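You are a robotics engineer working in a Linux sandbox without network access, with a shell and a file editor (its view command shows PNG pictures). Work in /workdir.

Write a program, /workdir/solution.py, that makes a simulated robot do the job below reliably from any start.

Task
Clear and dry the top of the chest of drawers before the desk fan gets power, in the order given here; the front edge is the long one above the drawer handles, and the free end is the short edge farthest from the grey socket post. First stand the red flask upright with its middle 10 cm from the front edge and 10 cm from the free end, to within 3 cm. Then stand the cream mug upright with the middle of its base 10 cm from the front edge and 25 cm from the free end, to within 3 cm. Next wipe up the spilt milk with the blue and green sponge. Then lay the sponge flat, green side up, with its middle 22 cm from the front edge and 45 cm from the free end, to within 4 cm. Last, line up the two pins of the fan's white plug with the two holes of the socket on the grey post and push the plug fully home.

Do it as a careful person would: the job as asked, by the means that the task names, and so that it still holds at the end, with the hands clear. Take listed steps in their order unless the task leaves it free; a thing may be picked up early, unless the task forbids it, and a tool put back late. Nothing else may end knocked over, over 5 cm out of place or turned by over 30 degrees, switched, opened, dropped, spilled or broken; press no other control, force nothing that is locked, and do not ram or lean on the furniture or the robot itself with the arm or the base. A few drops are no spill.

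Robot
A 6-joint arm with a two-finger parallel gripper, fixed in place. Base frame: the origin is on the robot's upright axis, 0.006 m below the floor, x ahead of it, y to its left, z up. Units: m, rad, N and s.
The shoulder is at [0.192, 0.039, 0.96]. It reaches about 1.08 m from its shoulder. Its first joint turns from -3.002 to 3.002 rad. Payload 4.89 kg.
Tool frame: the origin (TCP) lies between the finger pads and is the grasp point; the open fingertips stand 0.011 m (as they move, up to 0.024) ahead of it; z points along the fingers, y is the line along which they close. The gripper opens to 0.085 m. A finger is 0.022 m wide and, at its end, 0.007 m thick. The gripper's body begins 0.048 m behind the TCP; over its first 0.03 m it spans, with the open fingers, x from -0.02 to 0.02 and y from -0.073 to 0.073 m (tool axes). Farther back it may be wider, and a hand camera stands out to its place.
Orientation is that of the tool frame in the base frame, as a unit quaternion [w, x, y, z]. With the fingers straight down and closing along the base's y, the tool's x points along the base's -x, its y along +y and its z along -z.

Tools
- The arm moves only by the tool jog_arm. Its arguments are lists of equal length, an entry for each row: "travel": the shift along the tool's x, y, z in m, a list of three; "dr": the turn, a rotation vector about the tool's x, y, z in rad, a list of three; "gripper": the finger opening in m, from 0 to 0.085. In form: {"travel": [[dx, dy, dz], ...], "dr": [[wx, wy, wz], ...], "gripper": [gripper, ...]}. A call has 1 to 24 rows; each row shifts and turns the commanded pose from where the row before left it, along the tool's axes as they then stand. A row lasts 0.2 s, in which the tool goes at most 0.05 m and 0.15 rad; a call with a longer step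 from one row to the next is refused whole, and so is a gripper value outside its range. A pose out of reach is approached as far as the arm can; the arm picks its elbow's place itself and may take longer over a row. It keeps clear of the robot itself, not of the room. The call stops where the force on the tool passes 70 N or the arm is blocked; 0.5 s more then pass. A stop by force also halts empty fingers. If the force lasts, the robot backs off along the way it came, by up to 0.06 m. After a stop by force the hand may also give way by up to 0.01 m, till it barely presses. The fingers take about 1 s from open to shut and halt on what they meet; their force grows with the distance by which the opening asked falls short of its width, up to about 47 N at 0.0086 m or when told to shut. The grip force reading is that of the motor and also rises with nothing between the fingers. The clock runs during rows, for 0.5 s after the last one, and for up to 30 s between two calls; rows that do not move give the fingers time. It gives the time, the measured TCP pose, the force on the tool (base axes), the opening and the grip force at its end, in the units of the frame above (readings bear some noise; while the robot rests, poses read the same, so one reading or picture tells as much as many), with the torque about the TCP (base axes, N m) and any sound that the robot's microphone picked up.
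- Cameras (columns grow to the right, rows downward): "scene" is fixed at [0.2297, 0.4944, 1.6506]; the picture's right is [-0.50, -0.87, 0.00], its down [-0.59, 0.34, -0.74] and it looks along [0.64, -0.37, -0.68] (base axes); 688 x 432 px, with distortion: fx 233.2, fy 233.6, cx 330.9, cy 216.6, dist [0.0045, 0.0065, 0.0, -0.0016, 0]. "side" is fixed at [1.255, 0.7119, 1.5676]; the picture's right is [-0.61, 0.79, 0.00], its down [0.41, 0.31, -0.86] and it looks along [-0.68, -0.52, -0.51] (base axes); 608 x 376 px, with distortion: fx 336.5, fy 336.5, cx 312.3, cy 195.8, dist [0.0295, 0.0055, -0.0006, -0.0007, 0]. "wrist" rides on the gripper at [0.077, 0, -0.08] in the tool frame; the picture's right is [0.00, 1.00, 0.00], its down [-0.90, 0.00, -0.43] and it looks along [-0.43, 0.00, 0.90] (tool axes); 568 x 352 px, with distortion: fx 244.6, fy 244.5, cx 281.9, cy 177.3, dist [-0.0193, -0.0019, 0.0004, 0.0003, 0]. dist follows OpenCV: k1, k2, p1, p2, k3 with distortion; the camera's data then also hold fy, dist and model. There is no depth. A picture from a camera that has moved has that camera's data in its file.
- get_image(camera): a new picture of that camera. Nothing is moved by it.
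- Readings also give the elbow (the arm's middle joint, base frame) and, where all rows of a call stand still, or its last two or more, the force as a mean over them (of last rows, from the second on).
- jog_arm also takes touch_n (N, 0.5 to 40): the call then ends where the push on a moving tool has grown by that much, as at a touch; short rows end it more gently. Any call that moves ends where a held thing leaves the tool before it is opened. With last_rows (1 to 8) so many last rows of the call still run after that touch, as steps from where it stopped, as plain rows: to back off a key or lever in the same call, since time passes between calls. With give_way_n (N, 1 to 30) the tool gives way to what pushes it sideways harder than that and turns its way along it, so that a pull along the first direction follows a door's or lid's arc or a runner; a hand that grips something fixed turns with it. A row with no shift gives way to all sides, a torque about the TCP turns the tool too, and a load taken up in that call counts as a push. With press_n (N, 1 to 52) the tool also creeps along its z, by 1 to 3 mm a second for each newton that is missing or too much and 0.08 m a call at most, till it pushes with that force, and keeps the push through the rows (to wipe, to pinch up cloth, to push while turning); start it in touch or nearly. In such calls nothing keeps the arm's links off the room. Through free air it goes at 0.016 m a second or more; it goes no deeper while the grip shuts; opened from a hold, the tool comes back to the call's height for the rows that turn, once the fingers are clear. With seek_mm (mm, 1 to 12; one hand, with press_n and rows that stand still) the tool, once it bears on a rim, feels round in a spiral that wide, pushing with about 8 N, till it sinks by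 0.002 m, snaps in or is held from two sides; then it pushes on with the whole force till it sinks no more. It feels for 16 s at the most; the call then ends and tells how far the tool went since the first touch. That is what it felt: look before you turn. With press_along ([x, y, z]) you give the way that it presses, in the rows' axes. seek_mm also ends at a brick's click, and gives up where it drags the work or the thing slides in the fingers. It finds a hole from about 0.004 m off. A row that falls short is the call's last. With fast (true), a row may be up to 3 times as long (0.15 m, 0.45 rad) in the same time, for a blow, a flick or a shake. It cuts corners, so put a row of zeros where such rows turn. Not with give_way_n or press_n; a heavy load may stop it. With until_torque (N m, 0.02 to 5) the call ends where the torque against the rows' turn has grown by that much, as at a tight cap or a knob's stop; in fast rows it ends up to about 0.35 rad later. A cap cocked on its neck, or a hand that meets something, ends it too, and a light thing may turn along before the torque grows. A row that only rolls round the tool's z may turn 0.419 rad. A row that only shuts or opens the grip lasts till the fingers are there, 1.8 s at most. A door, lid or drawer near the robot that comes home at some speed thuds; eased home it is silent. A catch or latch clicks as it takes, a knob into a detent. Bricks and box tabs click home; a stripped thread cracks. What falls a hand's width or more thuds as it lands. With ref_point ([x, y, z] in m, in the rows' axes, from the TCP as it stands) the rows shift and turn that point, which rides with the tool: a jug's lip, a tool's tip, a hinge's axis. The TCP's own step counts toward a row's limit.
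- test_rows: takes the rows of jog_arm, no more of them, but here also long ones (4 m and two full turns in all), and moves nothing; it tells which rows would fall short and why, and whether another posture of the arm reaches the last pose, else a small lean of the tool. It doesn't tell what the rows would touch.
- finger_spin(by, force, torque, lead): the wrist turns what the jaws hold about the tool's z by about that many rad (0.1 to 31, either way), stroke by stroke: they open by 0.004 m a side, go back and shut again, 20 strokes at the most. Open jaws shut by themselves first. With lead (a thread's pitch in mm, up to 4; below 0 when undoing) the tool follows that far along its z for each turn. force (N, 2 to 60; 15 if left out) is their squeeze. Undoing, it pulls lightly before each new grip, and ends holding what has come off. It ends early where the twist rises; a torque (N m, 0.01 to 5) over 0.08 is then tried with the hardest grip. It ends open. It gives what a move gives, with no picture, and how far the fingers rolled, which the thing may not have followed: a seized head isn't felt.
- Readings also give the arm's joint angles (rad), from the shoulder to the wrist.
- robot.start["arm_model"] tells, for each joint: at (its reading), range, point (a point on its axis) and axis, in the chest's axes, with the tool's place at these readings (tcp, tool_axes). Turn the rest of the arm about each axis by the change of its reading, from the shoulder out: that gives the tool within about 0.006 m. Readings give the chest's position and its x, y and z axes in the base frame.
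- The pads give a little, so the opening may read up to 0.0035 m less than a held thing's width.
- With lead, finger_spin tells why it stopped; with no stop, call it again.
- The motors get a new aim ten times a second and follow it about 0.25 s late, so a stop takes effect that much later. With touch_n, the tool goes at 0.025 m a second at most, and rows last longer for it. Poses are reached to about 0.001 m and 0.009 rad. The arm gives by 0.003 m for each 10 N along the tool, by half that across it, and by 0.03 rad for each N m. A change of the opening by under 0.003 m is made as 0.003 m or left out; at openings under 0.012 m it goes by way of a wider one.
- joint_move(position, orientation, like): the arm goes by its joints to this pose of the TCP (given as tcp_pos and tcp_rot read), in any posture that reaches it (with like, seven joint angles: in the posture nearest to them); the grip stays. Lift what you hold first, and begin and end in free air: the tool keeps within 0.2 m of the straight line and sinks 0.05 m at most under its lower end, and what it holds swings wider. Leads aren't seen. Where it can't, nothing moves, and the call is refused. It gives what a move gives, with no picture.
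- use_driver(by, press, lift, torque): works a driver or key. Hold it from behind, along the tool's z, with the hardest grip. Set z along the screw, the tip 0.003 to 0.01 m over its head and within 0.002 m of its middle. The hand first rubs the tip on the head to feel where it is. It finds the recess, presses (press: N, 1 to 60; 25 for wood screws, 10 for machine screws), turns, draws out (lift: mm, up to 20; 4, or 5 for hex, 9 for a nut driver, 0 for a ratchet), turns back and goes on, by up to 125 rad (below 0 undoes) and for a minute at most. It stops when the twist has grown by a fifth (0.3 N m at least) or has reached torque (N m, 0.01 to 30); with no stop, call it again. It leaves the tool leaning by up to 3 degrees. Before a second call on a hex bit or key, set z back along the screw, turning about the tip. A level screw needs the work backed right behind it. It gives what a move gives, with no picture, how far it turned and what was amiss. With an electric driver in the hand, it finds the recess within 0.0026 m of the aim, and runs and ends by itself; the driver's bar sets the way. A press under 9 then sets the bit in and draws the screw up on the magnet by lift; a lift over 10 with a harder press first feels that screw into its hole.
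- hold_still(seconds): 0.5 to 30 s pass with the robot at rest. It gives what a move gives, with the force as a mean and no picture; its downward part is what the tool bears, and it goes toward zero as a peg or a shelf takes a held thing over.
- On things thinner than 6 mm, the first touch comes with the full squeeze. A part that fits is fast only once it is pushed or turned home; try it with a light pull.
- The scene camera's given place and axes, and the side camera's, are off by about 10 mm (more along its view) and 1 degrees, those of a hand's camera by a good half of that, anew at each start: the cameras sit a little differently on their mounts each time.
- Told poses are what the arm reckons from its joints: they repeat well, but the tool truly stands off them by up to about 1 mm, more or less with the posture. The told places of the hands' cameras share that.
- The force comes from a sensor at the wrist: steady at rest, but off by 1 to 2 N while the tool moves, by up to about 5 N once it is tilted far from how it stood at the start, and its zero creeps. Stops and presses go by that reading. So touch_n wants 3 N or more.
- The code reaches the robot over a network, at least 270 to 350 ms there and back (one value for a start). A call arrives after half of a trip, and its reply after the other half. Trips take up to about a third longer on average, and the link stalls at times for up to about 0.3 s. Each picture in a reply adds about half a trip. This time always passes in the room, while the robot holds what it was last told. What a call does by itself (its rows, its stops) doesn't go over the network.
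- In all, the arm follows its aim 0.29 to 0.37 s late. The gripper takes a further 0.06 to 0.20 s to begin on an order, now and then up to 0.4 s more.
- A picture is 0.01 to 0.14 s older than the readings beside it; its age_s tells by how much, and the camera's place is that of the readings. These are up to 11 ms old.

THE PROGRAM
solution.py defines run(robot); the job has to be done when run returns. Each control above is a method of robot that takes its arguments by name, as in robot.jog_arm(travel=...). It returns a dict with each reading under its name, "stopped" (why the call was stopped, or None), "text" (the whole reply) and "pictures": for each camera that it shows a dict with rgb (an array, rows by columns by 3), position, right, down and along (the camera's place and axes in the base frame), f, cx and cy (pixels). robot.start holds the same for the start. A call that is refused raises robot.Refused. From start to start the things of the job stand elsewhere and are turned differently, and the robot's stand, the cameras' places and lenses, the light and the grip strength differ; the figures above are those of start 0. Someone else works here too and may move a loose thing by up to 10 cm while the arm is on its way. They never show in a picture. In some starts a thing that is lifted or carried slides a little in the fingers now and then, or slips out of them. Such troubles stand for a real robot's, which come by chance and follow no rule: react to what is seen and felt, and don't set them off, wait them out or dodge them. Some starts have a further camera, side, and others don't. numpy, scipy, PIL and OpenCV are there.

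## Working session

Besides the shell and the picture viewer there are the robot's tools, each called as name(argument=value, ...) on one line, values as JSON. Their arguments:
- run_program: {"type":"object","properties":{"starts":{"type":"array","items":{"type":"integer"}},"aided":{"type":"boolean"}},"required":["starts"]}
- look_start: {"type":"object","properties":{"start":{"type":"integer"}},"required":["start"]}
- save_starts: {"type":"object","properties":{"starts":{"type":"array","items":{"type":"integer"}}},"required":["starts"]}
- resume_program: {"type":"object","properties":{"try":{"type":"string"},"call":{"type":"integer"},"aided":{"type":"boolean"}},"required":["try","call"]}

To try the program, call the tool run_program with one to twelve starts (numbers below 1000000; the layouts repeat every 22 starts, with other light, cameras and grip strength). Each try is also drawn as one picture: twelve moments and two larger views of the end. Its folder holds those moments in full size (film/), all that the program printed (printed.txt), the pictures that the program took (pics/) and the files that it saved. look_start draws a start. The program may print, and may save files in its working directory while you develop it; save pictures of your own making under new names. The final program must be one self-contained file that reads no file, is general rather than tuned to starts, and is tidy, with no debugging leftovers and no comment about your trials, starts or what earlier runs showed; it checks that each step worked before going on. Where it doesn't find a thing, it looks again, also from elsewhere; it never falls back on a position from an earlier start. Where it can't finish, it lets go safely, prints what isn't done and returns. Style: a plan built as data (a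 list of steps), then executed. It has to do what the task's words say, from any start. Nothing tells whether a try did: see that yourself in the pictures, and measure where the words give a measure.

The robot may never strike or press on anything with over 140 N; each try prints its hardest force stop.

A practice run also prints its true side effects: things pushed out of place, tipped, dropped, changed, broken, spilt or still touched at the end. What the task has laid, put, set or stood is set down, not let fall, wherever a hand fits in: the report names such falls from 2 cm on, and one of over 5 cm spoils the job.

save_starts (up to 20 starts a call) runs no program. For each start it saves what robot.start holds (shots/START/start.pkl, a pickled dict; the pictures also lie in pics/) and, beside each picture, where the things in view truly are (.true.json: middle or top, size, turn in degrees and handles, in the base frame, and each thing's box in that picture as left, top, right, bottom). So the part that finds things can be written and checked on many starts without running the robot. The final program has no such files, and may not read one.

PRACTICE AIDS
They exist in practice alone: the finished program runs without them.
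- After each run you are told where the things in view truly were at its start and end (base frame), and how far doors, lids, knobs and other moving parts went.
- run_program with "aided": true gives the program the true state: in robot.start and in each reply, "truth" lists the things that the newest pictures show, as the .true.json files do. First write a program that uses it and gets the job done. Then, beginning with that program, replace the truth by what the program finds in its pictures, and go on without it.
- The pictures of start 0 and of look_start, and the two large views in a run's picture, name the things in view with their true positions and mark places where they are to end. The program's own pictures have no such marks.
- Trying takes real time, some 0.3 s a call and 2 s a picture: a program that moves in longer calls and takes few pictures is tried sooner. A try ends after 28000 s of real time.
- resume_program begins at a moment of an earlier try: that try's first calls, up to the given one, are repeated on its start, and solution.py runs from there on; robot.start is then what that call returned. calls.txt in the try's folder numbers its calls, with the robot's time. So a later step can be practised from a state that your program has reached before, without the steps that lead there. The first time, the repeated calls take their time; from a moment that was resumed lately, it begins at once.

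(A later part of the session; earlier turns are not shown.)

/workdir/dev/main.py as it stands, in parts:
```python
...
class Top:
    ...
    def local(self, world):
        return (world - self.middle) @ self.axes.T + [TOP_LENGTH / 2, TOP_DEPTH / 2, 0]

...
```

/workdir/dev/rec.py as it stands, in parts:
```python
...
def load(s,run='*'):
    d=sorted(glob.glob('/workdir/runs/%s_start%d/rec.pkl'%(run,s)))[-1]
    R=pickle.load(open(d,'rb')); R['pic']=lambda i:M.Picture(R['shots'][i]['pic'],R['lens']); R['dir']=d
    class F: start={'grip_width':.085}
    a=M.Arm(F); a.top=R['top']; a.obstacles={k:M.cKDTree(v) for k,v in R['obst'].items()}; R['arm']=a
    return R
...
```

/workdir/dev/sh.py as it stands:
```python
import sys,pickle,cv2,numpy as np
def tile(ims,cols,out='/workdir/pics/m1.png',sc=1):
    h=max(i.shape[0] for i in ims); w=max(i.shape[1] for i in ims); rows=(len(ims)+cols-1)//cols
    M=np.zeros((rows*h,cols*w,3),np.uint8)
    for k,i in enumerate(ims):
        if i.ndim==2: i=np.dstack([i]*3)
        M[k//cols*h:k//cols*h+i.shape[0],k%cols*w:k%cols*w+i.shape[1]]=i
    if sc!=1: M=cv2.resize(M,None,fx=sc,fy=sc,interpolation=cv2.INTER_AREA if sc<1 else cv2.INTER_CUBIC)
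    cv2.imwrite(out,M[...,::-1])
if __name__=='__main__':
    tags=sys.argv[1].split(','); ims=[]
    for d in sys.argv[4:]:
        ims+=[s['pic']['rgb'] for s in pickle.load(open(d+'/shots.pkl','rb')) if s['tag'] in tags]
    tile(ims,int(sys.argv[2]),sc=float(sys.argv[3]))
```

```bash
cd /workdir && cat src/40_plug.py src/50_arm.py
```

```text
# ---------------------------------------------------------------- plug and socket
# The plug's axes: x along its row of pins, y from its cord to its nose, z from its pins to its back.

def rounded_box(size, rounding):
    ball = lathe([(np.cos(a), np.sin(a)) for a in np.radians([-89, -60, -30, -1, 1, 30, 60, 89])], 16)
    ball = ball @ turn(UP * np.pi / 16)
    return np.sign(ball) * (size / 2 - rounding) + ball * rounding


PLUG_BODY = rounded_box(PLUG, PLUG_ROUNDING)
PIN_TIPS = lattice([-PIN_GAP / 2, PIN_GAP / 2], [0], [-PLUG[2] / 2 - PIN_LENGTH]).reshape(-1, 3)


def pale_share(pictures, points):
    """For each point, the share of the pictures in which something white covers it."""
    hits, seen = votes(pictures, [p.pale() for p in pictures], points)
    return hits / np.maximum(seen, 0.6 * len(pictures))


def guess_plug(pictures, top):
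    """Rough places of white lumps as large as the plug, the likeliest first."""
    points = top.world(lattice(np.arange(-0.04, TOP_LENGTH + 0.04, 0.004), np.arange(-0.04, TOP_DEPTH + 0.04, 0.004),
                               [0.013, 0.022, 0.031]))
    solid = pale_share(pictures, points) ** 2
    score = ndimage.uniform_filter(solid, (7, 7, 1)) - 1.3 * ndimage.uniform_filter(solid, (25, 25, 1))
    score[ndimage.maximum_filter(ndimage.uniform_filter(solid, (17, 17, 1)) > 0.85, (21, 21, 5))] = 0
    guesses = []
    while score.max() > 0.35:
        guesses.append(points[np.unravel_index(np.argmax(score), score.shape)])
        score[np.linalg.norm(points - guesses[-1], axis=-1) < 0.06] = 0
    return guesses


def pale_edges(picture, pixels, normals, reach):
    offsets, strength = nearest_edges(np.sqrt(picture.rgb[..., 1] + 8), pixels, normals, reach)
    inside = sample(picture.pale(), pixels + (offsets[:, None] - 2.5) * normals) > 0.5
    return offsets, picture.shows(pixels), inside & (strength > 0.6)


def find_plug(pictures, top, guess):
    """Middle and axes of the plug's body where it rests near the guess."""
    cell, half = 0.002, 0.06
    corner = top.over(guess) - [half, half, 0]
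    solid = pale_share(pictures, corner + lattice(*[np.arange(0, 2 * half, cell)] * 2, np.arange(0, 0.07, cell))) ** 3
    shell = lattice(*[[-1, 0, 1]] * 3).reshape(-1, 3)
    stem = lattice([0], -PLUG[1] / 2 - np.array([0.006, 0.01, 0.014, 0.018]), [0]).reshape(-1, 3)
    probes = np.vstack([shell * (PLUG / 2 - 0.003), shell * (PLUG / 2 + 0.003), stem])
    weights = np.r_[np.full(27, 1 / 27), np.full(27, -0.7 / 27), np.full(4, 0.1)]
    rests = [turn([a, 0, 0]) for a in np.radians([-90, -32, -16, 0, 14, 28, 180])]
    rests += [turn([0, a, 0]) for a in (-np.pi / 2, np.pi / 2)]
    shifts = lattice(*[np.arange(-0.012, 0.0121, 0.002)] * 2, [0]).reshape(-1, 3)
    fits = []
    for rest in rests:
        places = top.over(guess, -np.min(np.vstack([PLUG_BODY, PIN_TIPS]) @ rest[2])) + shifts
        turned = turn(np.radians(np.arange(0, 360, 10))[:, None] * UP) @ rest
        points = places[:, None, None] + probes @ turned.transpose(0, 2, 1)
        score = ndimage.map_coordinates(solid, np.moveaxis((points - corner) / cell, -1, 0), order=0) @ weights
        i, j = np.unravel_index(np.argmax(score), score.shape)
        fits.append((score[i, j], places[i], turned[j]))
    best = 1.5, None
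    for _, place, axes in sorted(fits, key=lambda fit: -fit[0])[:4]:
        place, axes, fitting = fit_outline(pictures, PLUG_BODY, place, axes, np.diag(np.repeat([0.003, 0.15], 3)),
                                           (6, 4, 3, 2, 2), pale_edges)
        filling = ndimage.map_coordinates(solid, ((place + probes @ axes.T - corner) / cell).T, order=1) @ weights
        if fitting + filling > best[0]:
            best = fitting + filling, Pose(place, axes)
            find_plug.debug = fitting, filling
    return best[1]


def fit_held_plug(picture, expected):
    """Pose of the plug between the finger pads, which leave it free only to shift along them and to pitch."""
    tool = Pose(*picture.tool)
    x, y, z = tool.axes.T
    freedom = np.column_stack([np.r_[0.004 * x, 0, 0, 0], np.r_[0.0005 * y, 0, 0, 0], np.r_[0.004 * z, 0, 0, 0],
                               np.r_[0, 0, 0, 0.01 * x], np.r_[0, 0, 0, 0.2 * y], np.r_[0, 0, 0, 0.01 * z]])
    best = 0.55, None
    fit_held_plug.debug = []
    for pitch, reach in ((0, 8), (0, 24), (0.4, 24), (-0.4, 24)):
        place, axes, fitting = fit_outline([picture], PLUG_BODY, expected.place, turn(y * pitch) @ expected.axes,
                                           freedom, (reach, reach, 8, 4, 3, 2, 2), pale_edges)
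        fit_held_plug.debug.append(np.r_[(place - expected.place) @ expected.axes * 1000, np.degrees(turn_between(expected.axes, axes)), fitting].round(2))
        if fitting > best[0]:
            best = fitting + 0.05, Pose(place, axes)
    return best[1]


def find_cord(pictures, top, plug):
    """Points of the cord around the plug: those on thin white streaks in all pictures in which the plug leaves them free."""
    points = top.over(plug.place) + lattice(*[np.arange(-0.13, 0.13, 0.0025)] * 2, np.arange(0.002, 0.13, 0.0025))
    hits, misses = 0, 0
    for p in pictures:
        streaks = (cv2.morphologyEx(p.g, cv2.MORPH_TOPHAT, disc(11)) > 0.2 * p.g) & p.pale()
        body = cv2.convexHull(p.project(plug.of(PLUG_BODY * 1.1)).astype(np.int32))
        verdict = cv2.fillConvexPoly(np.select([streaks, cv2.dilate(p.pale().astype(np.uint8), disc(1)) > 0],
                                               [1.0, 0.0], -1.0), body, 0)
        pixels = p.project(points)
        vote = sample(verdict, pixels) * p.shows(pixels)
        hits, misses = hits + (vote > 0.5).astype(int), misses + (vote < -0.5).astype(int)
    labels, _ = ndimage.label((hits >= 3) & (misses == 0), np.ones((3, 3, 3)))
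    return points[(labels > 0) & (np.bincount(labels.ravel())[labels] > 100)]


def unwinding(plug, cord, anchor):
    """The turn about the upright that would make the plug's cord run straight toward the anchor."""
    outlet = heading(-plug.axes[:, 1])
    bearings = heading((cord - plug.place).T)

    def bare(angle):
        return sum(not np.any(np.abs(wrap(bearings - outlet - a)) < 0.1) for a in np.arange(0, angle, np.sign(angle) * 0.1))

    short = wrap(heading(anchor - plug.place) - outlet)
    return min((short, short - np.copysign(2 * np.pi, short)), key=bare)


def find_holes(picture, top):
    """Pixels of the socket's holes: a level pair of dark dots on a plain plate at the post's end of the top."""
    ground = cv2.morphologyEx(picture.g, cv2.MORPH_CLOSE, disc(8))
    dark = 1 - picture.g / ground
    labels, count = ndimage.label((dark > 0.25) & (ground > 70))
    dots = np.reshape(ndimage.center_of_mass(dark - 0.25, labels, range(1, count + 1)), (-1, 2))[:, ::-1]
    dots = dots[picture.shows(dots)]
    if len(dots) < 2:
        return None
    points = top.local(picture.on_plane(dots, top.world([TOP_LENGTH + 0.01, 0, 0]), top.along))
    ring = lathe([(0.019, 0), (0.034, 0), (0.001, 0)], 12)[:, [2, 0, 1]]
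    best = 0.15, None
    for i, j in np.argwhere(np.linalg.norm(points - points[:, None] - [0, PIN_GAP, 0], axis=2) < 0.004):
        middle = (points[i] + points[j]) / 2
        if 0.04 < middle[2] < 0.3 and -0.05 < middle[1] < TOP_DEPTH + 0.05:
            plate = sample(picture.g, picture.project(top.world(middle + ring)))
            unevenness = plate.std() / max(plate.mean() - sample(picture.g, dots[[i, j]]).max(), 1) / 2
            if unevenness < best[0]:
                best = unevenness, dots[[i, j]]
    find_holes.debug = best[0]
    return best[1]


def find_socket(pictures, top):
    """The point between the socket's holes, where the lines of sight from two or more pictures meet."""
    sights = [(p.place, unit(p.rays(holes).sum(axis=0))) for p in pictures
              if (holes := find_holes(p, top)) is not None]
    if len(sights) < 2:
        return None
    across = np.vstack([np.eye(3) - np.outer(ray, ray) for _, ray in sights])
    offsets = np.concatenate([eye - ray * (eye @ ray) for eye, ray in sights])
    point = np.linalg.lstsq(across, offsets, rcond=None)[0]
    return point if np.abs(across @ point - offsets).max() < 0.004 else None


# The socket's plate and its post, about the point between the holes, in the top's axes.
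POST = np.vstack([block([0, -0.042, -0.042], [0.022, 0.042, 0.042], 0.005),
                  block([0.022, -0.05, -0.2], [0.122, 0.05, 0.07], 0.006),
                  block([0.016, -0.056, 0.068], [0.128, 0.056, 0.084], 0.006)])


PLUG_THING = Thing("plug", None, np.vstack([block(-PLUG / 2, PLUG / 2, 0.02), PIN_TIPS]), 0.0, PLUG[0], 0.0, 0.0, ())
PLUG_OPENING = 0.046


# ---------------------------------------------------------------- the arm

def wrist_of(place, pointing):
    """The wrist's middle, the way across the arm's plane and the way along the short link that bears the wrist."""
    wrist = place - HAND_LENGTH * pointing
    out = wrist - BASE
    across = level(heading(out) + np.arccos(min(1.0, SIDESTEP / np.hypot(out[0], out[1]))))
    return wrist, across, unit(np.cross(pointing, across))


def roll_of(pose):
    """The angle of the last joint."""
    link = wrist_of(pose.place, pose.axes[:, 2])[2]
    return np.arctan2(link @ pose.axes[:, 1], -link @ pose.axes[:, 0])


def swing(start, end):
    """Poses on a straight way along which the last joint turns evenly, and so never through its stop."""
    first, last = roll_of(start), roll_of(end)
    count = max(len(line(start, end, 0.03)), int(abs(last - first) / 0.12) + 1)
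    poses = []
    for share in np.arange(1, count + 1) / count:
        place = start.place + share * (end.place - start.place)
        pointing = unit(start.axes[:, 2] + share * (end.axes[:, 2] - start.axes[:, 2]))
        x = -turn(pointing * (first + share * (last - first))) @ wrist_of(place, pointing)[2]
        poses.append(Pose(place, np.column_stack([x, np.cross(pointing, x), pointing])))
    return poses


def arm_balls(pose):
    """Balls (x, y, z, radius) that cover wrist and arm, or None where the pose is not in easy reach."""
    wrist, across, link = wrist_of(pose.place, pose.axes[:, 2])
    knuckle = wrist - WRIST_LINK * link
    span = knuckle - SIDESTEP * across - BASE
    length = np.linalg.norm(span)
    if (length > 0.805 or span @ np.cross(across, UP) < 0.12 or length < 0.22
            or abs(roll_of(pose)) > 3.0 or abs(pose.axes[:, 2] @ across) > 0.93):
        return None
    bend = np.arccos((UPPER_ARM ** 2 + length ** 2 - FOREARM ** 2) / (2 * UPPER_ARM * length))
    elbow = BASE + turn(-across * bend) @ span * UPPER_ARM / length
    middles = np.vstack([np.linspace(wrist, knuckle, 3), np.linspace(knuckle, BASE + span - 0.02 * across, 4),
                         np.linspace(BASE + span, elbow, 8), np.linspace(elbow, BASE, 6) + SIDESTEP * across])
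    return np.column_stack([middles, np.full(len(middles), 0.055)])


def hand_balls(opening):
    """Balls (x, y, z, radius) that cover the hand, in the tool frame."""
    tip, half = np.interp(opening, [0, 0.036, 0.06, OPEN], [0.024, 0.022, 0.019, 0.011]), opening / 2
    finger = [(x, half + 0.004, tip - back, 0.005) for x in (-0.007, 0, 0.007) for back in (0.004, 0.012, 0.02)]
    finger += [(0, half + 0.008, tip - 0.028, 0.011), (0, half + 0.016, tip - 0.046, 0.019),
               (0, half / 2 + 0.036, -0.052, 0.02), (0, half / 4 + 0.045, -0.078, 0.02),
               (0, 0.016, -0.068, 0.023), (0.083, 0.011, -0.097, 0.021)]
    body = [(0, 0, z, 0.043) for z in (-0.105, -0.135, -0.165, -0.195)]
    body += [(-0.04, 0, -0.102, 0.024), (-0.04, 0, -0.128, 0.024), (0.055, 0, -0.11, 0.022)]
    return np.vstack([finger, np.multiply(finger, [1, -1, 1, 1]), body])


class Arm:
    """Moves the tool, clear of the chest and of the things that are known to stand on it."""

    def __init__(self, robot):
        self.robot, self.reading = robot, robot.start
        self.opening = OPEN
        self.top = None
        self.obstacles = {}
        self.load = NOTHING

    @property
    def pose(self):
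        w, x, y, z = self.reading["tcp_rot"]
        return Pose(np.array(self.reading["tcp_pos"]), Rotation.from_quat([x, y, z, w]).as_matrix())

    @property
    def force(self):
        return np.array(self.reading["wrist_force"])

    @property
    def width(self):
        return self.reading["grip_width"]

    def distance(self, points, ignoring=()):
        """How far points are from the nearest obstacle."""
        gaps = [tree.query(points, distance_upper_bound=0.15)[0]
                for name, tree in self.obstacles.items() if name not in ignoring]
        return np.min(gaps + [np.full(len(points), 0.15)], axis=0)

    def room(self, pose, opening=None, ignoring=()):
        """The least gap around arm, hand and load at this pose; negative where it can't be taken."""
        arm, hand = arm_balls(pose), hand_balls(self.width if opening is None else opening)
        if arm is None:
            return -1.0
        middles = np.vstack([arm[:, :3], pose.of(hand[:, :3]), pose.of(self.load)])
        radii = np.r_[arm[:, 3], hand[:, 3], np.full(len(self.load), 0.006)]
        gaps = self.distance(middles, ignoring) - radii
        if self.top:
            above = self.top.holds(middles, -0.05) & (radii > 0.01)
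            gaps = np.r_[gaps, (middles[:, 2] - self.top.height - radii)[above]]
        return gaps.min()

    def jog(self, poses, start, **feel):
        rows = [(a.axes.T @ (b.place - a.place), turn_between(a.axes, b.axes)) for a, b in zip([start] + poses, poses)]
        self.reading = self.robot.jog_arm(travel=[row[0].tolist() for row in rows], dr=[row[1].tolist() for row in rows],
                                          gripper=[self.opening] * len(rows), **feel)
        stopped = self.reading["stopped"]
        if stopped and "as was asked" not in stopped and "seek_mm" not in feel:
            raise Setback(stopped)
        return bool(stopped)

    def follow(self, corners, step=0.045, **feel):
        """Go through these poses. Tells whether a touch that was asked for ended the move."""
        start = self.pose
        poses = [pose for a, b in zip([start] + corners, corners) for pose in line(a, b, step)] + corners[-1:]
        for first in range(0, len(poses), 24):
            part = poses[first:first + 24]
            if self.jog(part, start, **feel):
                return True
            start = part[-1]
            if np.linalg.norm(self.pose.place - start.place) > 0.03:
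                raise Setback("the arm fell short of its aim")
        return False

    def route(self, start, goal, detours):
        """The first way, by one of these lists of poses, that keeps clear; None if there is none."""
        wanted = min(0.02, self.room(start) - 0.004, self.room(goal) - 0.004)
        for corners in detours:
            if all(self.room(corner) > wanted for corner in corners):
                poses = [pose for a, b in zip([start] + corners, corners + [goal]) for pose in swing(a, b)]
                if all(self.room(pose) > wanted for pose in poses):
                    return poses
        return None

    def travel(self, goal):
        """Go to a pose: straight, or else higher up and nearer to the robot."""
        start = self.pose

        def detours():
            yield []
            for rise, pull in sorted(itertools.product(np.arange(0, 0.45, 0.05), (0, 0.07, 0.14, 0.25)), key=sum):
                height = max(start.place[2], goal.place[2]) + rise
                ends = [end.moved(UP * (height - end.place[2])) for end in (start, goal)]
                pulled = [end.moved(-pull * self.top.back) for end in ends]
                yield [ends[0], *pulled, ends[1]] if pull else ends
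                yield pulled

        poses = self.route(start, goal, detours())
        if poses is None:
            raise Setback("there is no free way for the arm")
        self.follow(poses)

    def grip(self, opening):
        self.opening = opening
        self.jog([self.pose], self.pose)
```

```bash
cd /workdir && cat src/30_things.py && cat dev/harness.py dev/wrapper_plug.py dev/lg dev/rec.py dev/held.py; ls dev; ls
```

```text
# ---------------------------------------------------------------- flask, mug and sponge

def lathe(profile, count=36):
    """Points on a round body, from its (radius, height) profile."""
    ring = level(np.arange(count) * 2 * np.pi / count)
    return np.vstack([ring * radius + UP * height for radius, height in profile])


def outline(picture, points, spacing=2.0):
    """Points of a convex body on its outline in a picture, their pixels and the outward normals there."""
    pixels = picture.project(points)
    hull = cv2.convexHull(pixels.astype(np.float32), returnPoints=False)[:, 0]
    hull = np.append(hull, hull[0])
    sides = np.diff(pixels[hull], axis=0)
    run = np.r_[0, np.cumsum(np.linalg.norm(sides, axis=1))]
    at = np.linspace(0, run[-1], int(np.clip(run[-1] / spacing, 16, 240)), endpoint=False)
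    normals = unit(sides)[np.searchsorted(run, at, side="right") - 1] @ [[0, -1], [1, 0]]
    rim = np.column_stack([np.interp(at, run, c) for c in points[hull].T])
    return rim, picture.project(rim), normals


def fit_outline(pictures, body, place, axes, freedom, reaches, find_edges):
    """Move a convex body till its outline lies on edges of the pictures.

    freedom has a column (shift, turn) for each way it may move, as long as that move is likely.
    Gives the pose and the share of the outline that has found an edge.
    """
    for reach in reaches:
        slopes, gaps, count = [], [], 0
        for picture in pictures:
            rim, pixels, normals = outline(picture, place + body @ axes.T)
            offsets, shown, clear = find_edges(picture, pixels, normals, reach)
            moves = freedom[:3].T[:, None] + np.cross(freedom[3:].T[:, None], rim - place)
            slope = np.sum((picture.project(rim + 0.01 * moves) - pixels) * normals, axis=2).T / 0.01
            slopes.append(slope[shown & clear])
            gaps.append(offsets[shown & clear])
            count += shown.sum()
        slopes, gaps = np.vstack(slopes), np.concatenate(gaps)
        step = np.zeros(freedom.shape[1])
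        for scale in np.geomspace(reach, max(0.5, reach / 5), 5):
            weighted = slopes.T / (1 + ((gaps - slopes @ step) / scale) ** 2)
            step = np.linalg.solve(weighted @ slopes + 4 * np.eye(len(step)), weighted @ gaps)
        place, axes = place + freedom[:3] @ step, turn(freedom[3:] @ step) @ axes
    return place, axes, np.sum(np.abs(gaps - slopes @ step) < 1.2) / max(count, 1)


def colour_edges(picture, pixels, normals, reach):
    offsets, strength = nearest_edges(np.sqrt(picture.rgb + 8), pixels, normals, reach)
    return offsets, picture.shows(pixels), strength > 0.3


def find_upright(pictures, top, parts, profile):
    """Foot of a standing round thing. parts: (points inside it, a mask for each picture, least share on it)."""
    spots = top.world(lattice(np.arange(0, TOP_LENGTH, 0.008), np.arange(0, TOP_DEPTH, 0.008), [0])).reshape(-1, 3)
    for _ in range(2):
        shares = []
        for points, masks, _ in parts:
            hits, seen = votes(pictures, masks, spots[:, None] + points)
            shares.append(hits.sum(axis=1) / (seen.sum(axis=1) + 0.15 * len(points) * len(pictures)))
        best = np.argmax(np.sum(shares, axis=0))
        foot = spots[best]
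        spots = foot + lattice(*[np.arange(-5, 6) * 0.002] * 2, [0]).reshape(-1, 3)
    if any(share[best] < part[2] for share, part in zip(shares, parts)):
        return None
    foot, _, fitting = fit_outline(pictures, lathe(profile), foot, np.eye(3), np.eye(6)[:, :2] * 0.01,
                                   (10, 6, 3, 2), colour_edges)
    return foot if fitting > 0.4 else None


def find_flask(pictures, top):
    red = [(p.r > 2 * p.g) & (p.g - p.b < 0.11 * (p.r - p.g)) for p in pictures]
    black = [(p.r < 1.3 * p.g) & (p.g < 120) for p in pictures]
    body = lathe([(0.031, z) for z in (0.01, 0.07, 0.13, 0.19)], 6)
    parts = [(body, red, 0.02), (body, [r | k for r, k in zip(red, black)], 0.5),
             (lathe([(0.031, 0.21), (0.028, 0.255)], 6), black, 0.5)]
    foot = find_upright(pictures, top, parts, FLASK_PROFILE)
    return None if foot is None else Pose(foot, np.eye(3))


def find_mug(pictures, top):
    body = lathe([(0.033, z) for z in (0.012, 0.05, 0.09)], 8)
    foot = find_upright(pictures, top, [(body, [p.mug_colour() for p in pictures], 0.45)], MUG_PROFILE)
    return None if foot is None else Pose(foot, turn(UP * find_handle(pictures, foot)))


def find_handle(pictures, foot):
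    """The direction in which the mug's handle stands out."""
    angles = np.radians(np.arange(0, 360, 5))
    bow = np.array([(0.06, 0.078), (0.07, 0.068), (0.073, 0.055), (0.068, 0.04)])
    points = foot + level(angles)[:, None] * bow[:, :1] + UP * bow[:, 1:]
    masks = []
    for p in pictures:
        mask = p.mug_colour().astype(np.float32) - p.top_colour()
        cup = p.project(foot + lathe([(MUG_RADIUS + 0.002, 0), (MUG_RADIUS + 0.002, MUG_HEIGHT)]))
        masks.append(cv2.fillConvexPoly(mask, cv2.convexHull(cup.astype(np.int32)), 0))
    score = votes(pictures, masks, points)[0].sum(axis=1)
    return angles[np.argmax(ndimage.gaussian_filter1d(score, 1, mode="wrap"))]


def find_sponge(pictures, top):
    """Middle and long direction of the sponge, where it lies flat with its green side up."""
    best = 0.03, None
    for p in pictures:
        green = biggest_part(cv2.morphologyEx(p.green().astype(np.uint8), cv2.MORPH_OPEN, disc(1)))
        if green.sum() < 100:
            continue
        face = p.on_plane(np.argwhere(green)[:, ::-1], top.middle + UP * (SPONGE[2] - 0.003))
        corners = cv2.boxPoints(cv2.minAreaRect(face[:, :2].astype(np.float32) * 1000)) / 1000
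        short, long = sorted([corners[1] - corners[0], corners[2] - corners[1]], key=np.linalg.norm)
        misfit = abs(np.linalg.norm(long) - SPONGE[0]) + abs(np.linalg.norm(short) - SPONGE[1])
        if misfit < best[0]:
            best = misfit, Pose(top.over(corners.mean(axis=0)), turn(UP * float(heading(long))))
    return best[1]


def find_clutter(pictures, top, known):
    """Points that fill the tall things on the top, as far as no picture shows the top behind them.

    known holds the places of things that are accounted for otherwise.
    """
    cell = 0.0125
    local = lattice(np.arange(-0.1, TOP_LENGTH + 0.1, cell), np.arange(-0.1, TOP_DEPTH + 0.1, cell),
                    np.arange(0.01, TALLEST, cell))
    points = top.world(local)
    bare = [cv2.morphologyEx(p.top_colour().astype(np.uint8), cv2.MORPH_OPEN, disc(3)) for p in pictures]
    filled = votes(pictures, bare, points)[0] < 0.5
    feet = filled[..., 0] & top.holds(points[:, :, 0], 0.01)
    for place in known:
        feet &= np.linalg.norm((points[:, :, 0] - place)[..., :2], axis=-1) > 0.06
    labels, count = ndimage.label(ndimage.binary_opening(feet, np.ones((3, 3))))
    tall = ndimage.binary_erosion(filled[..., :14].all(axis=2), np.ones((3, 3)))
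    near = np.zeros(feet.shape, bool)
    for foot in (labels == k + 1 for k in range(count)):
        if np.any(foot & tall):
            inside = ndimage.distance_transform_edt(foot) * cell
            middle = local[:, :, 0][inside > 0.9 * inside.max()].mean(axis=0)
            overhang = np.linalg.norm(local[:, :, 0] - middle, axis=2) < 1.6 * inside.max()
            near |= ndimage.binary_dilation(foot) | overhang
    points = points[filled & near[..., None]]
    dull = [cv2.erode(((np.maximum(p.r, p.b) < 135) | p.top_colour()).astype(np.uint8), disc(4)) for p in pictures]
    return points[votes(pictures, dull, points)[0] < 0.5]


def find_milk(pictures, top, contrast, width):
    """Patches of the top, at least this wide, that are whiter than the rest in every picture that shows them."""
    cell = 0.002
    points = top.world(lattice(np.arange(0, TOP_LENGTH, cell), np.arange(0, TOP_DEPTH, cell), [0]))[:, :, 0]
    whiteness, seen = np.ones(points.shape[:2]), 0
    for p in pictures:
        pixels = p.project(points)
        shown = p.shows(pixels)
        whiteness = np.where(shown, np.minimum(whiteness, sample((2 * p.b - p.g) / p.r, pixels)), whiteness)
        seen = seen + shown
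    judged = (seen >= min(3, len(pictures))) & top.holds(points, 0.004)
    find_milk.debug = np.where(judged, whiteness - np.median(whiteness[judged]), -1)
    milky = judged & (whiteness > np.median(whiteness[judged]) + contrast)
    labels, count = ndimage.label(ndimage.binary_opening(milky, disc(round(width / cell / 2))))
    return [points[labels == k + 1] for k in range(count)]


@dataclass(eq=False)
class Thing:
    """A loose thing: how it is found, its shape about its foot, and how it is held."""
    name: str
    find: callable
    shape: np.ndarray
    grip_height: float
    width: float
    squeeze: float
    weight: float
    yaws: tuple
    cants: tuple = (0,)


FLASK_THING = Thing("flask", find_flask, lathe([(FLASK_RADIUS, z) for z in np.linspace(0, FLASK_HEIGHT, 14)], 16),
                    0.228, 0.074, 0.0, 8.0, tuple(range(0, 360, 20)))
MUG_THING = Thing("mug", find_mug, np.vstack([lathe([(MUG_RADIUS, z) for z in np.linspace(0, MUG_HEIGHT, 7)], 16),
                                              block([MUG_RADIUS, 0, 0.02], [MUG_REACH, 0, 0.08], 0.012)]),
                  0.068, 0.077, 0.0, 3.0, (0, 180, 20, -20, 160, 200, 40, -40, 140, 220))
SPONGE_THING = Thing("sponge", find_sponge, block(SPONGE * [-0.5, -0.5, 0], SPONGE * [0.5, 0.5, 1], 0.015),
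                     0.028, 0.045, 0.045, 0.0, (0, 180), (0, 8, -8, 15, -15))


import sys, pickle, inspect, numpy as np, time, traceback
import main as M
np.set_printoptions(precision=4,suppress=True,linewidth=200)
SKIP=('time','tcp_pos','tcp_rot','wrist_force','moment','grip_width','finger_force','joint angles','elbow','chest position','chest axes',"joints allow a turn about the tool's z of")
def where():
    f=sys._getframe(); n=[]
    while f:
        if f.f_code.co_filename.endswith('main.py') and f.f_code.co_name not in('run','attempt','jog','follow','photograph','<listcomp>'): n.append(f.f_code.co_name)
        f=f.f_back
    return '/'.join(n[::-1])
class Proxy:
    def __init__(s,r):
        s.r=r; s.start=r.start; s.Refused=r.Refused; s.L=open('log.txt','w'); s.shots=[]; s.n=0; s.last=r.start; s.job=None; s.calls=[]
    def log(s,*a): print(*a,file=s.L,flush=True)
    def get_image(s,**k):
        r=s.r.get_image(**k); s.n+=1
        s.shots.append(dict(n=s.n,tag=where(),pic=r['pictures'][k['camera']],width=s.last['grip_width'],truth=r.get('truth')))
        r['pictures'][k['camera']]['idx']=len(s.shots)-1
        s.log(s.n,where(),'PIC',len(s.shots)-1); return r
    def __getattr__(s,name):
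        def call(**k):
            r=s.last=getattr(s.r,name)(**k); s.n+=1; p=np.array(r['tcp_pos'])
            if s.job and s.job.top: p=s.job.top.local(p)
            ex=[l for l in r['text'].split('\n') if l.split(':')[0] not in SKIP and not l.startswith('mean force')]
            s.log(s.n,where(),'t%.0f'%r['time'],p,'F',np.round(r['wrist_force'],1),'M',np.round(r['moment'],2),'g',r['grip_width'],round(r['finger_force']),'q6 %.2f'%r['joint angles'][6],{a:b for a,b in k.items() if a not in('travel','dr','gripper','press_along')} or '',ex or '')
            return r
        return call
def run(robot,hook=None):
    P=Proxy(robot); M.LOG=P.log; init=M.Job.__init__; pinit=M.Picture.__init__
    def ini(j,r): init(j,r); P.job=j
    def pini(p,d,l): pinit(p,d,l); p.idx=d.get('idx')
    M.Job.__init__=ini; M.Picture.__init__=pini
    def show(r):
        t=P.job.top
        if isinstance(r,M.Pose): return 'at %s xyaw %.0f nose %.1f roll %.1f zup %.2f'%(t.local(r.place),np.degrees(M.wrap(M.heading(r.axes[:,0])-M.heading(t.along))),np.degrees(np.arcsin(r.axes[2,1])),np.degrees(np.arcsin(r.axes[2,0])),r.axes[2,2])
        if isinstance(r,np.ndarray) and r.shape==(3,): return t.local(r)
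        if isinstance(r,np.ndarray) and r.ndim==2 and r.shape[1]==3: return (len(r),t.local(r).min(0),t.local(r).max(0)) if len(r) else 0
        return r
    def wrapf(f):
        def g(*a,**k):
            r=f(*a,**k); P.log('   >',f.__name__,show(r)); P.calls.append((f.__name__,[p.idx for p in a[0]] if isinstance(a[0],list) else a[0].idx,r,[x for x in a[1:] if not callable(x)])); return r
        g.__name__=f.__name__; return g
    for n in ('find_milk','find_socket','find_plug','find_cord','fit_held_plug'):
        if hasattr(M,n): setattr(M,n,wrapf(getattr(M,n)))
    for v in list(vars(M).values()):
        if isinstance(v,M.Thing) and v.find: v.find=wrapf(v.find)
    M.print=lambda *a:(P.log('!!',*a),print(*a))
    t=time.process_time()
    try: (hook or M.run)(P)
    except Exception: P.log('!!',traceback.format_exc()); print(traceback.format_exc()[-600:])
    P.log('cpu %.0f'%(time.process_time()-t))
    j=P.job; pickle.dump(dict(shots=P.shots,top=j.top,lens=j.lens,socket=j.socket,calls=P.calls,obst={k:v.data for k,v in j.arm.obstacles.items()}),open('rec.pkl','wb'))
import sys; sys.path.insert(0,'/workdir/dev')
import harness
M=harness.M
M.PLAN[:]=[s for s in M.PLAN if 'milk' not in s.aim and 'sponge' not in s.aim]
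def run(robot): harness.run(robot)
#!/bin/sh
# lg START FROM_PATTERN N
d=$(ls -d /workdir/runs/*_start$1 | tail -1)
sed -n "/$2/,\$p" $d/log.txt | head -${3:-30} | sed 's/ M \[[^]]*\]//; s/  */ /g; s/the force on the tool changed by as much as was asked/TOUCH/' | cut -c1-${4:-150}
import sys,glob,pickle,numpy as np,cv2
sys.path.insert(0,'/workdir/dev')
import main as M
from sh import tile
np.set_printoptions(precision=3,suppress=True,linewidth=200)
def load(s,run='*'):
    d=sorted(glob.glob('/workdir/runs/%s_start%d/rec.pkl'%(run,s)))[-1]
    R=pickle.load(open(d,'rb')); R['pic']=lambda i:M.Picture(R['shots'][i]['pic'],R['lens']); R['dir']=d
    class F: start={'grip_width':.085}
    a=M.Arm(F); a.top=R['top']; a.obstacles={k:M.cKDTree(v) for k,v in R['obst'].items()}; R['arm']=a
    return R
def truth(R,i):
    th={}
    for s in R['shots'][:i+1]:
        for t in s['truth'] or []: th[t['name']]=t
    return th
if __name__=='__main__':
    R=load(int(sys.argv[1])); tile([R['shots'][int(i)]['pic']['rgb'] for i in sys.argv[4:]],int(sys.argv[2]),sc=float(sys.argv[3]))
from rec import *
ims=[]
for s in map(int,sys.argv[1:]):
  R=load(s); top=R['top']
  for c in R['calls']:
    if c[0]=='fit_held_plug':
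        p=R['pic'](c[1]); im=cv2.resize(p.rgb.clip(0,255).astype(np.uint8)[110:330,172:392],None,fx=1.5,fy=1.5,interpolation=cv2.INTER_CUBIC)
        P=c[2] or c[3][0]; t=[x for x in R['shots'][c[1]]['truth'] or [] if x['name']=='desk fan plug']
        for q in np.vstack([M.outline(p,P.of(M.PLUG_BODY),6)[1],p.project(P.of(M.PIN_TIPS))]): cv2.circle(im,tuple((((q+.5)-[172,110])*1.5-.5).round().astype(int).tolist()),1,(0,255,0) if c[2] else (255,0,0),-1)
        cv2.putText(im,'%d #%d'%(s,c[1]),(2,14),0,.5,(255,255,0),1); ims.append(im)
        if t: print(s,c[1],'err',((P.of([0,0,-.0095])-t[0]['centre'])@P.axes*1000).round(1),'tilt',t[0]['tilt'],np.degrees(np.arccos(P.axes[2,2])).round(1))
tile(ims,min(5,len(ims)))
__pycache__
build.sh
cal.pkl
col.py
collect_old.py
cord.pkl
data.py
geo.py
harness.py
held.py
lg
log.txt
main.py
mont.py
plug.pkl
rec.py
sh.py
sock.pkl
summ.py
summ2.py
t_clut.py
t_cord.py
t_film.py
t_grasp.py
t_pg.py
t_plug.py
t_plugview.py
t_sock.py
t_things.py
t_top.py
t_x.py
wrapper.py
wrapper_plug.py
xlib.py
dev
pics
runs
shots
solution.py
src
start0
```

```bash
cd /workdir/dev && for s in 2 12 14 1; do echo == $s; ./lg $s '^hold' 16 190 | grep -v 'take_plug/travel'; done; python3 held.py 2 12 11
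```

```text
== 2
hold -74.0 3.06 -90 10 24 -20 -0.008 0.013 0 4 True 0.0 [0.89 1.12]
83 plug_in/take_plug/grip t200 [0.8217 0.0509 0.1705] F [-0.1 0.2 0.5] g 0.0551 0 q6 -1.68 
85 plug_in/take_plug PIC 28
86 plug_in/take_plug t205 [0.7852 0.0671 0.0775] F [ 0.3 -0.1 -0.6] g 0.0551 0 q6 -2.14 
87 plug_in/take_plug t208 [0.7839 0.0845 0.0411] F [0.5 0.2 0. ] g 0.0551 0 q6 -2.10 {'touch_n': 6} 
88 plug_in/take_plug PIC 29
89 plug_in/take_plug/grip t210 [0.7835 0.0847 0.0416] F [0.8 0.3 2.2] g 0.0454 48 q6 -2.10 
90 plug_in/take_plug t212 [0.7838 0.0805 0.0577] F [ 0.6 -0.1 -0.9] g 0.0454 46 q6 -2.11 
91 plug_in/take_plug/measure_hold PIC 30
 > fit_held_plug None
[-2.83 4.29 2.39 2.19 -1.51 0.2 0.51] [-2.68 4.09 2.24 -0.05 -3.88 0.97 0.5 ]
!! Setback in trying to plug in the fan: the plug does not sit properly between the fingers
92 let_go PIC 31
!! Not done: plug in the fan
cpu 7
== 12
hold 229.0 4.54 90 0 0 0 -0.008 0.044 0 0 False 1.3 [0.84 1.09]
79 plug_in/take_plug/grip t189 [0.7034 0.0097 0.1463] F [1. 0.3 1.1] g 0.0464 0 q6 -1.81 
81 plug_in/take_plug PIC 28
82 plug_in/take_plug t196 [0.6663 0.0378 0.0878] F [-0.5 0. 0. ] g 0.0464 0 q6 0.22 
83 plug_in/take_plug t199 [0.6674 0.0374 0.048 ] F [-0.3 0.3 0.2] g 0.0464 0 q6 0.21 {'touch_n': 6} 
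84 plug_in/take_plug PIC 29
85 plug_in/take_plug/grip t201 [0.6674 0.0375 0.0484] F [0.3 0.2 1. ] g 0.036 51 q6 0.21 
86 plug_in/take_plug t203 [0.6674 0.0378 0.0656] F [ 0.9 0.5 -1.9] g 0.036 52 q6 0.21 
87 plug_in/take_plug/measure_hold PIC 30
 > fit_held_plug None
[ -0.73 -12.23 10.58 73.83 0.6 0.08 0.18] [-0.29 -3.44 -6.75 40.07 0.84 0.66 0.44]
!! Setback in trying to plug in the fan: the plug does not sit properly between the fingers
88 let_go PIC 31
!! Not done: plug in the fan
cpu 8
== 14
hold -43.0 1.8 -90 10 24 0 -0.008 0.013 0 0 True 0.0 [0.92 1.07]
84 plug_in/take_plug/grip t200 [0.8146 0.0156 0.1583] F [ 0.8 -0.4 -0.4] g 0.0493 0 q6 -1.73 
86 plug_in/take_plug PIC 28
!! Setback in trying to plug in the fan: the plug has moved
87 let_go/grip t205 [0.8382 0.0226 0.1048] F [ 1.1 -0.3 -0.6] g 0.0853 0 q6 -2.37 
!! Not done: plug in the fan
cpu 6
== 1
hold -84.0 3.95 90 0 0 0 -0.008 0.025 1 3 False 0.0 [0.8 1.09]
81 plug_in/take_plug/grip t192 [0.779 0.0304 0.1635] F [0.2 0.6 0.1] g 0.0465 0 q6 -1.86 
83 plug_in/take_plug PIC 28
84 plug_in/take_plug t199 [0.7696 0.07 0.0858] F [ 0.3 0.6 -0.4] g 0.0465 0 q6 0.35 
85 plug_in/take_plug t202 [0.757 0.069 0.0481] F [-0.1 -0.5 0.1] g 0.0465 0 q6 0.35 {'touch_n': 6} 
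86 plug_in/take_plug PIC 29
87 plug_in/take_plug/grip t205 [0.757 0.069 0.0483] F [ 0. -0.3 0.9] g 0.036 55 q6 0.35 
88 plug_in/take_plug t206 [0.7603 0.0695 0.0659] F [ 1.1 1.1 -1.3] g 0.036 55 q6 0.35 
89 plug_in/take_plug/measure_hold PIC 30
 > fit_held_plug at [0.7641 0.0704 0.0438] xyaw -83 nose -11.3 roll -0.1 zup 0.98
[-0.31 2.8 -3.71 7.31 0.2 -0.37 0.56] [-0.3 2.36 -2.7 2.77 0.2 -0.41 0.56]
90 plug_in/park_plug/bring_plug t209 [0.7501 0.0734 0.0661] F [ 1.2 0.9 -1.2] g 0.036 55 q6 0.82 
91 plug_in/park_plug/bring_plug PIC 31
92 plug_in/park_plug/bring_plug t212 [0.7397 0.078 0.0662] F [ 1.4 0.6 -1.3] g 0.036 55 q6 1.29 
93 plug_in/park_plug/bring_plug PIC 32
2 30 err [-1.3 -5.  -4.4] tilt 7 22.8
12 30 err [-0.  -0.3  4.7] tilt 34 2.8
11 39 err [-0.2 -1.5 -1. ] tilt 1 0.3
11 47 err [ 0.7 -2.1 -1.6] tilt 89 89.6
11 48 err [ 0.6 -1.6 -1.9] tilt 90 90.1
```

View /workdir/pics/m1.png

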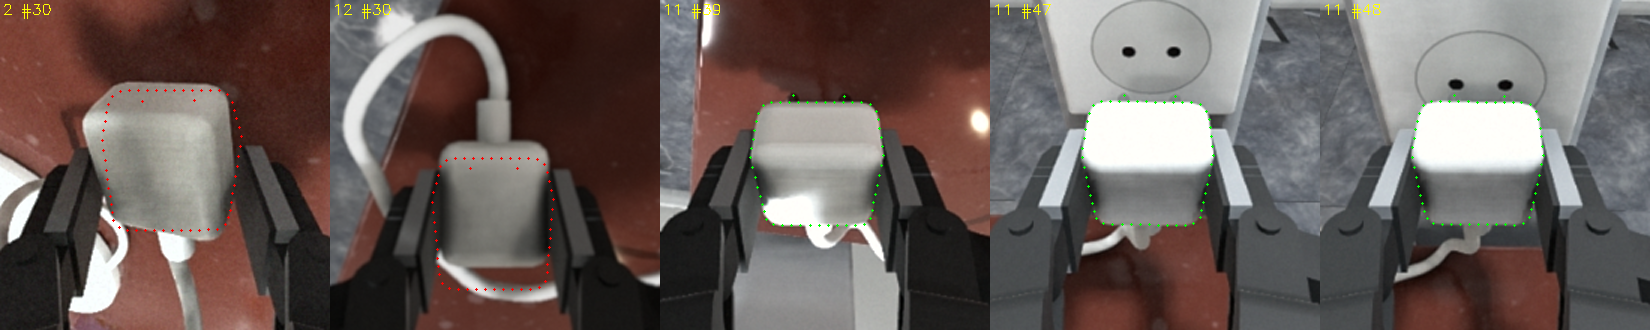

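```bash
cd /workdir/dev && ./lg 1 'park_plug t' 60 150 | grep -v 'travel\|PIC' | tail -12; cat > t_x.py <<'E'
from rec import *
ims=[]
for s,ii in ((12,(28,29,30)),(2,(29,)),(14,(28,)),(1,(-1,))):
    R=load(s)
    for i in ii:
        ims.append(R['shots'][i]['pic']['rgb']); t=[x for x in R['shots'][i]['truth'] or [] if x['name']=='desk fan plug']
        if t: print(s,i,R['top'].local(np.array(t[0]['centre'])),t[0]['tilt'],t[0].get('yaw'),t[0].get('turn'))
tile(ims,3)
E
python3 t_x.py
```

```text
99 plug_in/park_plug t220 [0.7213 0.0848 0.0507] F [ 0.2 0.2 -0.4] g 0.036 55 q6 2.12 {'touch_n': 3} 
100 plug_in/park_plug/grip t222 [0.7213 0.0848 0.0505] F [-0.2 0.1 -0.7] g 0.0555 0 q6 2.13 
101 plug_in/park_plug t224 [0.7219 0.0724 0.1496] F [ 1.6 -0.5 -1.9] g 0.0555 0 q6 2.10 
102 plug_in/park_plug/grip t226 [0.722 0.0725 0.1505] F [0.4 0.5 0. ] g 0.0853 0 q6 2.10 
 > find_plug at [0.6947 0.0555 0.0246] xyaw -116 nose -6.9 roll -6.6 zup 0.99
 > find_cord (1871, array([0.6365, 0.0231, 0.002 ]), array([0.7446, 0.1843, 0.047 ]))
hold 274.0 3.93 90 10 0 0 0 0.033 0 0 False 1.3 [0.59 0.96]
113 plug_in/take_plug/grip t251 [0.7454 0.0435 0.1622] F [0.4 0.3 0.5] g 0.0465 0 q6 -1.81 
!! Setback in trying to plug in the fan: the plug has moved
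117 let_go/grip t260 [0.6864 0.048 0.1091] F [ 0.4 -0.6 -0.3] g 0.0853 0 q6 1.03 
!! Not done: plug in the fan
cpu 14
12 28 [0.676 0.041 0.022] 3 -157.0 None
12 29 [0.675 0.043 0.019] 33 -150.0 None
12 30 [0.676 0.042 0.036] 34 -156.0 None
2 29 [0.793 0.089 0.021] 1 -179.0 None
14 28 [0.845 0.055 0.02 ] 0 158.0 None
1 -1 [0.698 0.064 0.02 ] 61 135.0 None
```

View /workdir/pics/m1.png

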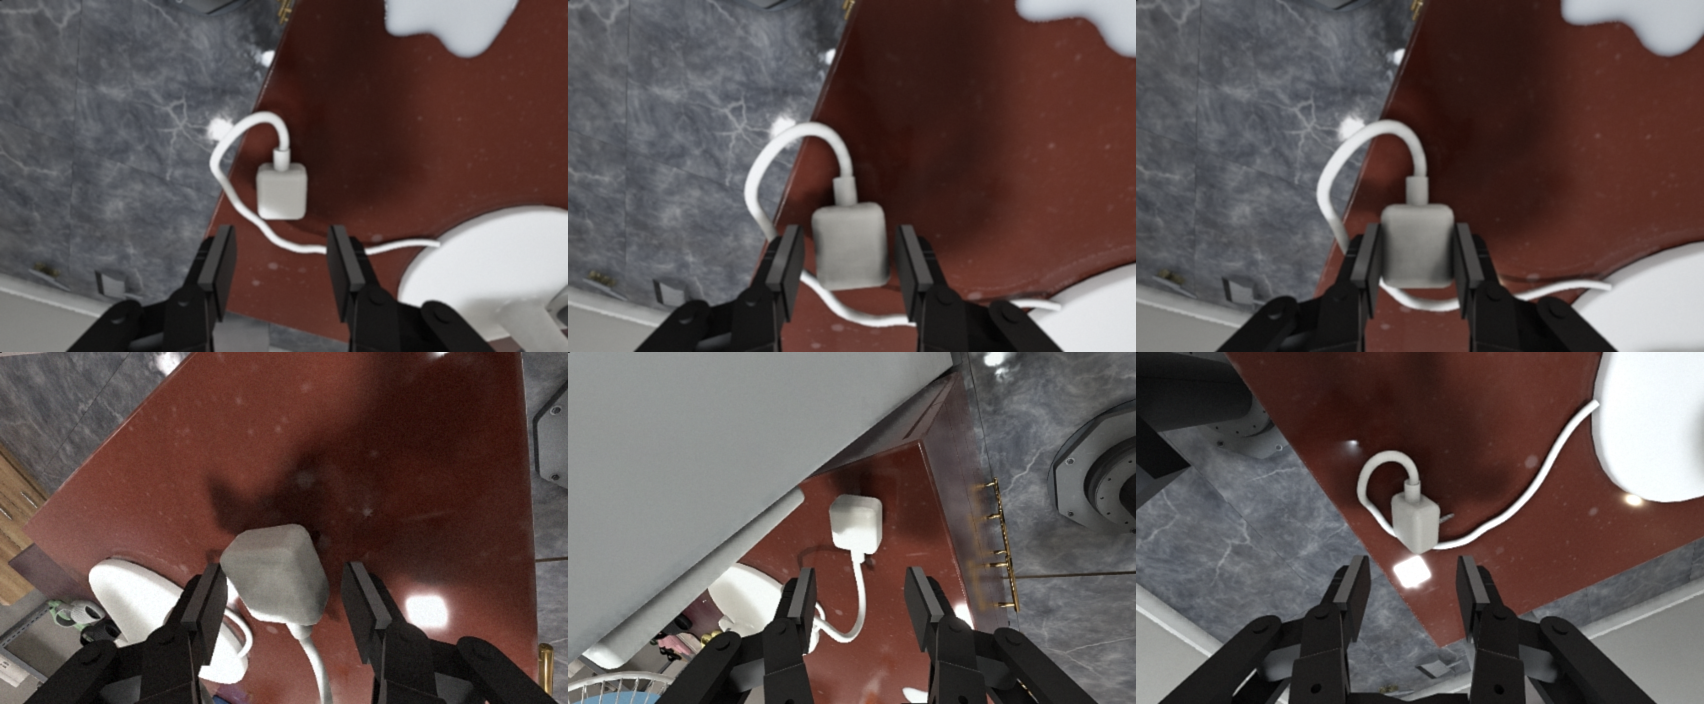

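```bash
cd /workdir; cat dev/t_pg.py dev/data.py; sed -n 1,45p src/20_top.py
```

```text
from data import *; import main as M, time
cal,pl,co,so=[pickle.load(open(n+'.pkl','rb')) for n in ('cal','plug','cord','sock')]
class F: start={'grip_width':.085,'tcp_pos':[.5,0,1.2],'tcp_rot':[0,0,1,0]}
for s in range(22):
    S=load(s); j=M.Job(F); j.top,j.lens=cal[s]; j.arm.top=j.top; j.socket=so[s]
    j.take_stock([M.Picture(x['pic'],j.lens) for x in S if x['tag']=='survey2'])
    j.arm.obstacles['post']=M.cKDTree(j.socket+M.POST@j.top.axes); P=M.Pose(*pl[s])
    c=M.find_cord([M.Picture(x['pic'],j.lens) for x in S if x['tag']=='plug'],j.top,P); w=M.unwinding(P,c,j.top.world([.7,.3,0])); t=time.time()
    try: j.choose_plug_hold(P,c,w); d=j.debug; print(s,'w%.0f'%np.degrees(w),d[0],*d[1],d[2],d[3],'t%.1f'%(time.time()-t))
    except M.Setback as e: print(s,e)
import glob,pickle,numpy as np
def load(s):
    d=[x for x in glob.glob('/workdir/runs/00[789]_start*') if int(x.split('start')[1])%22==s][0]
    return pickle.load(open(d+'/shots.pkl','rb'))
def truth(S,upto=None):
    th={}
    for s in S[:upto]:
        for t in s['truth']: th[t['name']]=t
    return th
def frame(th):
    c=th['chest top']; so=np.array(th['socket']['centre'])-c['top']
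    a=np.arctan2(so[1],so[0])-np.arctan2(.073-.234,.9005-.437)
    u=np.array([np.cos(a),np.sin(a),0]); v=np.array([-u[1],u[0],0])
    return np.array(c['top'])-u*.437-v*.234,u,v
# ---------------------------------------------------------------- the top of the chest

@dataclass
class Top:
    """The chest's top. Its own axes: along from the free end, back from the front edge, up."""
    middle: np.ndarray
    yaw: float
    post_side: int = 1

    @property
    def back(self):
        return level(self.yaw)

    @property
    def along(self):
        return level(self.yaw - self.post_side * np.pi / 2)

    @property
    def axes(self):
        return np.array([self.along, self.back, UP])

    @property
    def height(self):
        return self.middle[2]

    def world(self, local):
        return self.middle + (np.asarray(local) - [TOP_LENGTH / 2, TOP_DEPTH / 2, 0]) @ self.axes

    def local(self, world):
        return (world - self.middle) @ self.axes.T + [TOP_LENGTH / 2, TOP_DEPTH / 2, 0]

    def over(self, point, height=0.0):
        return np.array([point[0], point[1], self.height + height])

    def holds(self, points, border=0.0):
        """Which points lie over the top, at least this far inside its edges."""
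        half = np.array([TOP_LENGTH, TOP_DEPTH]) / 2
        return np.all(np.abs(self.local(points)[..., :2] - half) < half - border, axis=-1)


def guess_top(pictures):
    """Rough place of the top: the height and pose at which its colour best fills a rectangle of its size."""
    cell, best = 0.015, (0.0, None)
    masks = [p.top_colour() for p in pictures]
    patch = lattice(*[np.arange(-40, 41) * cell] * 2)
```

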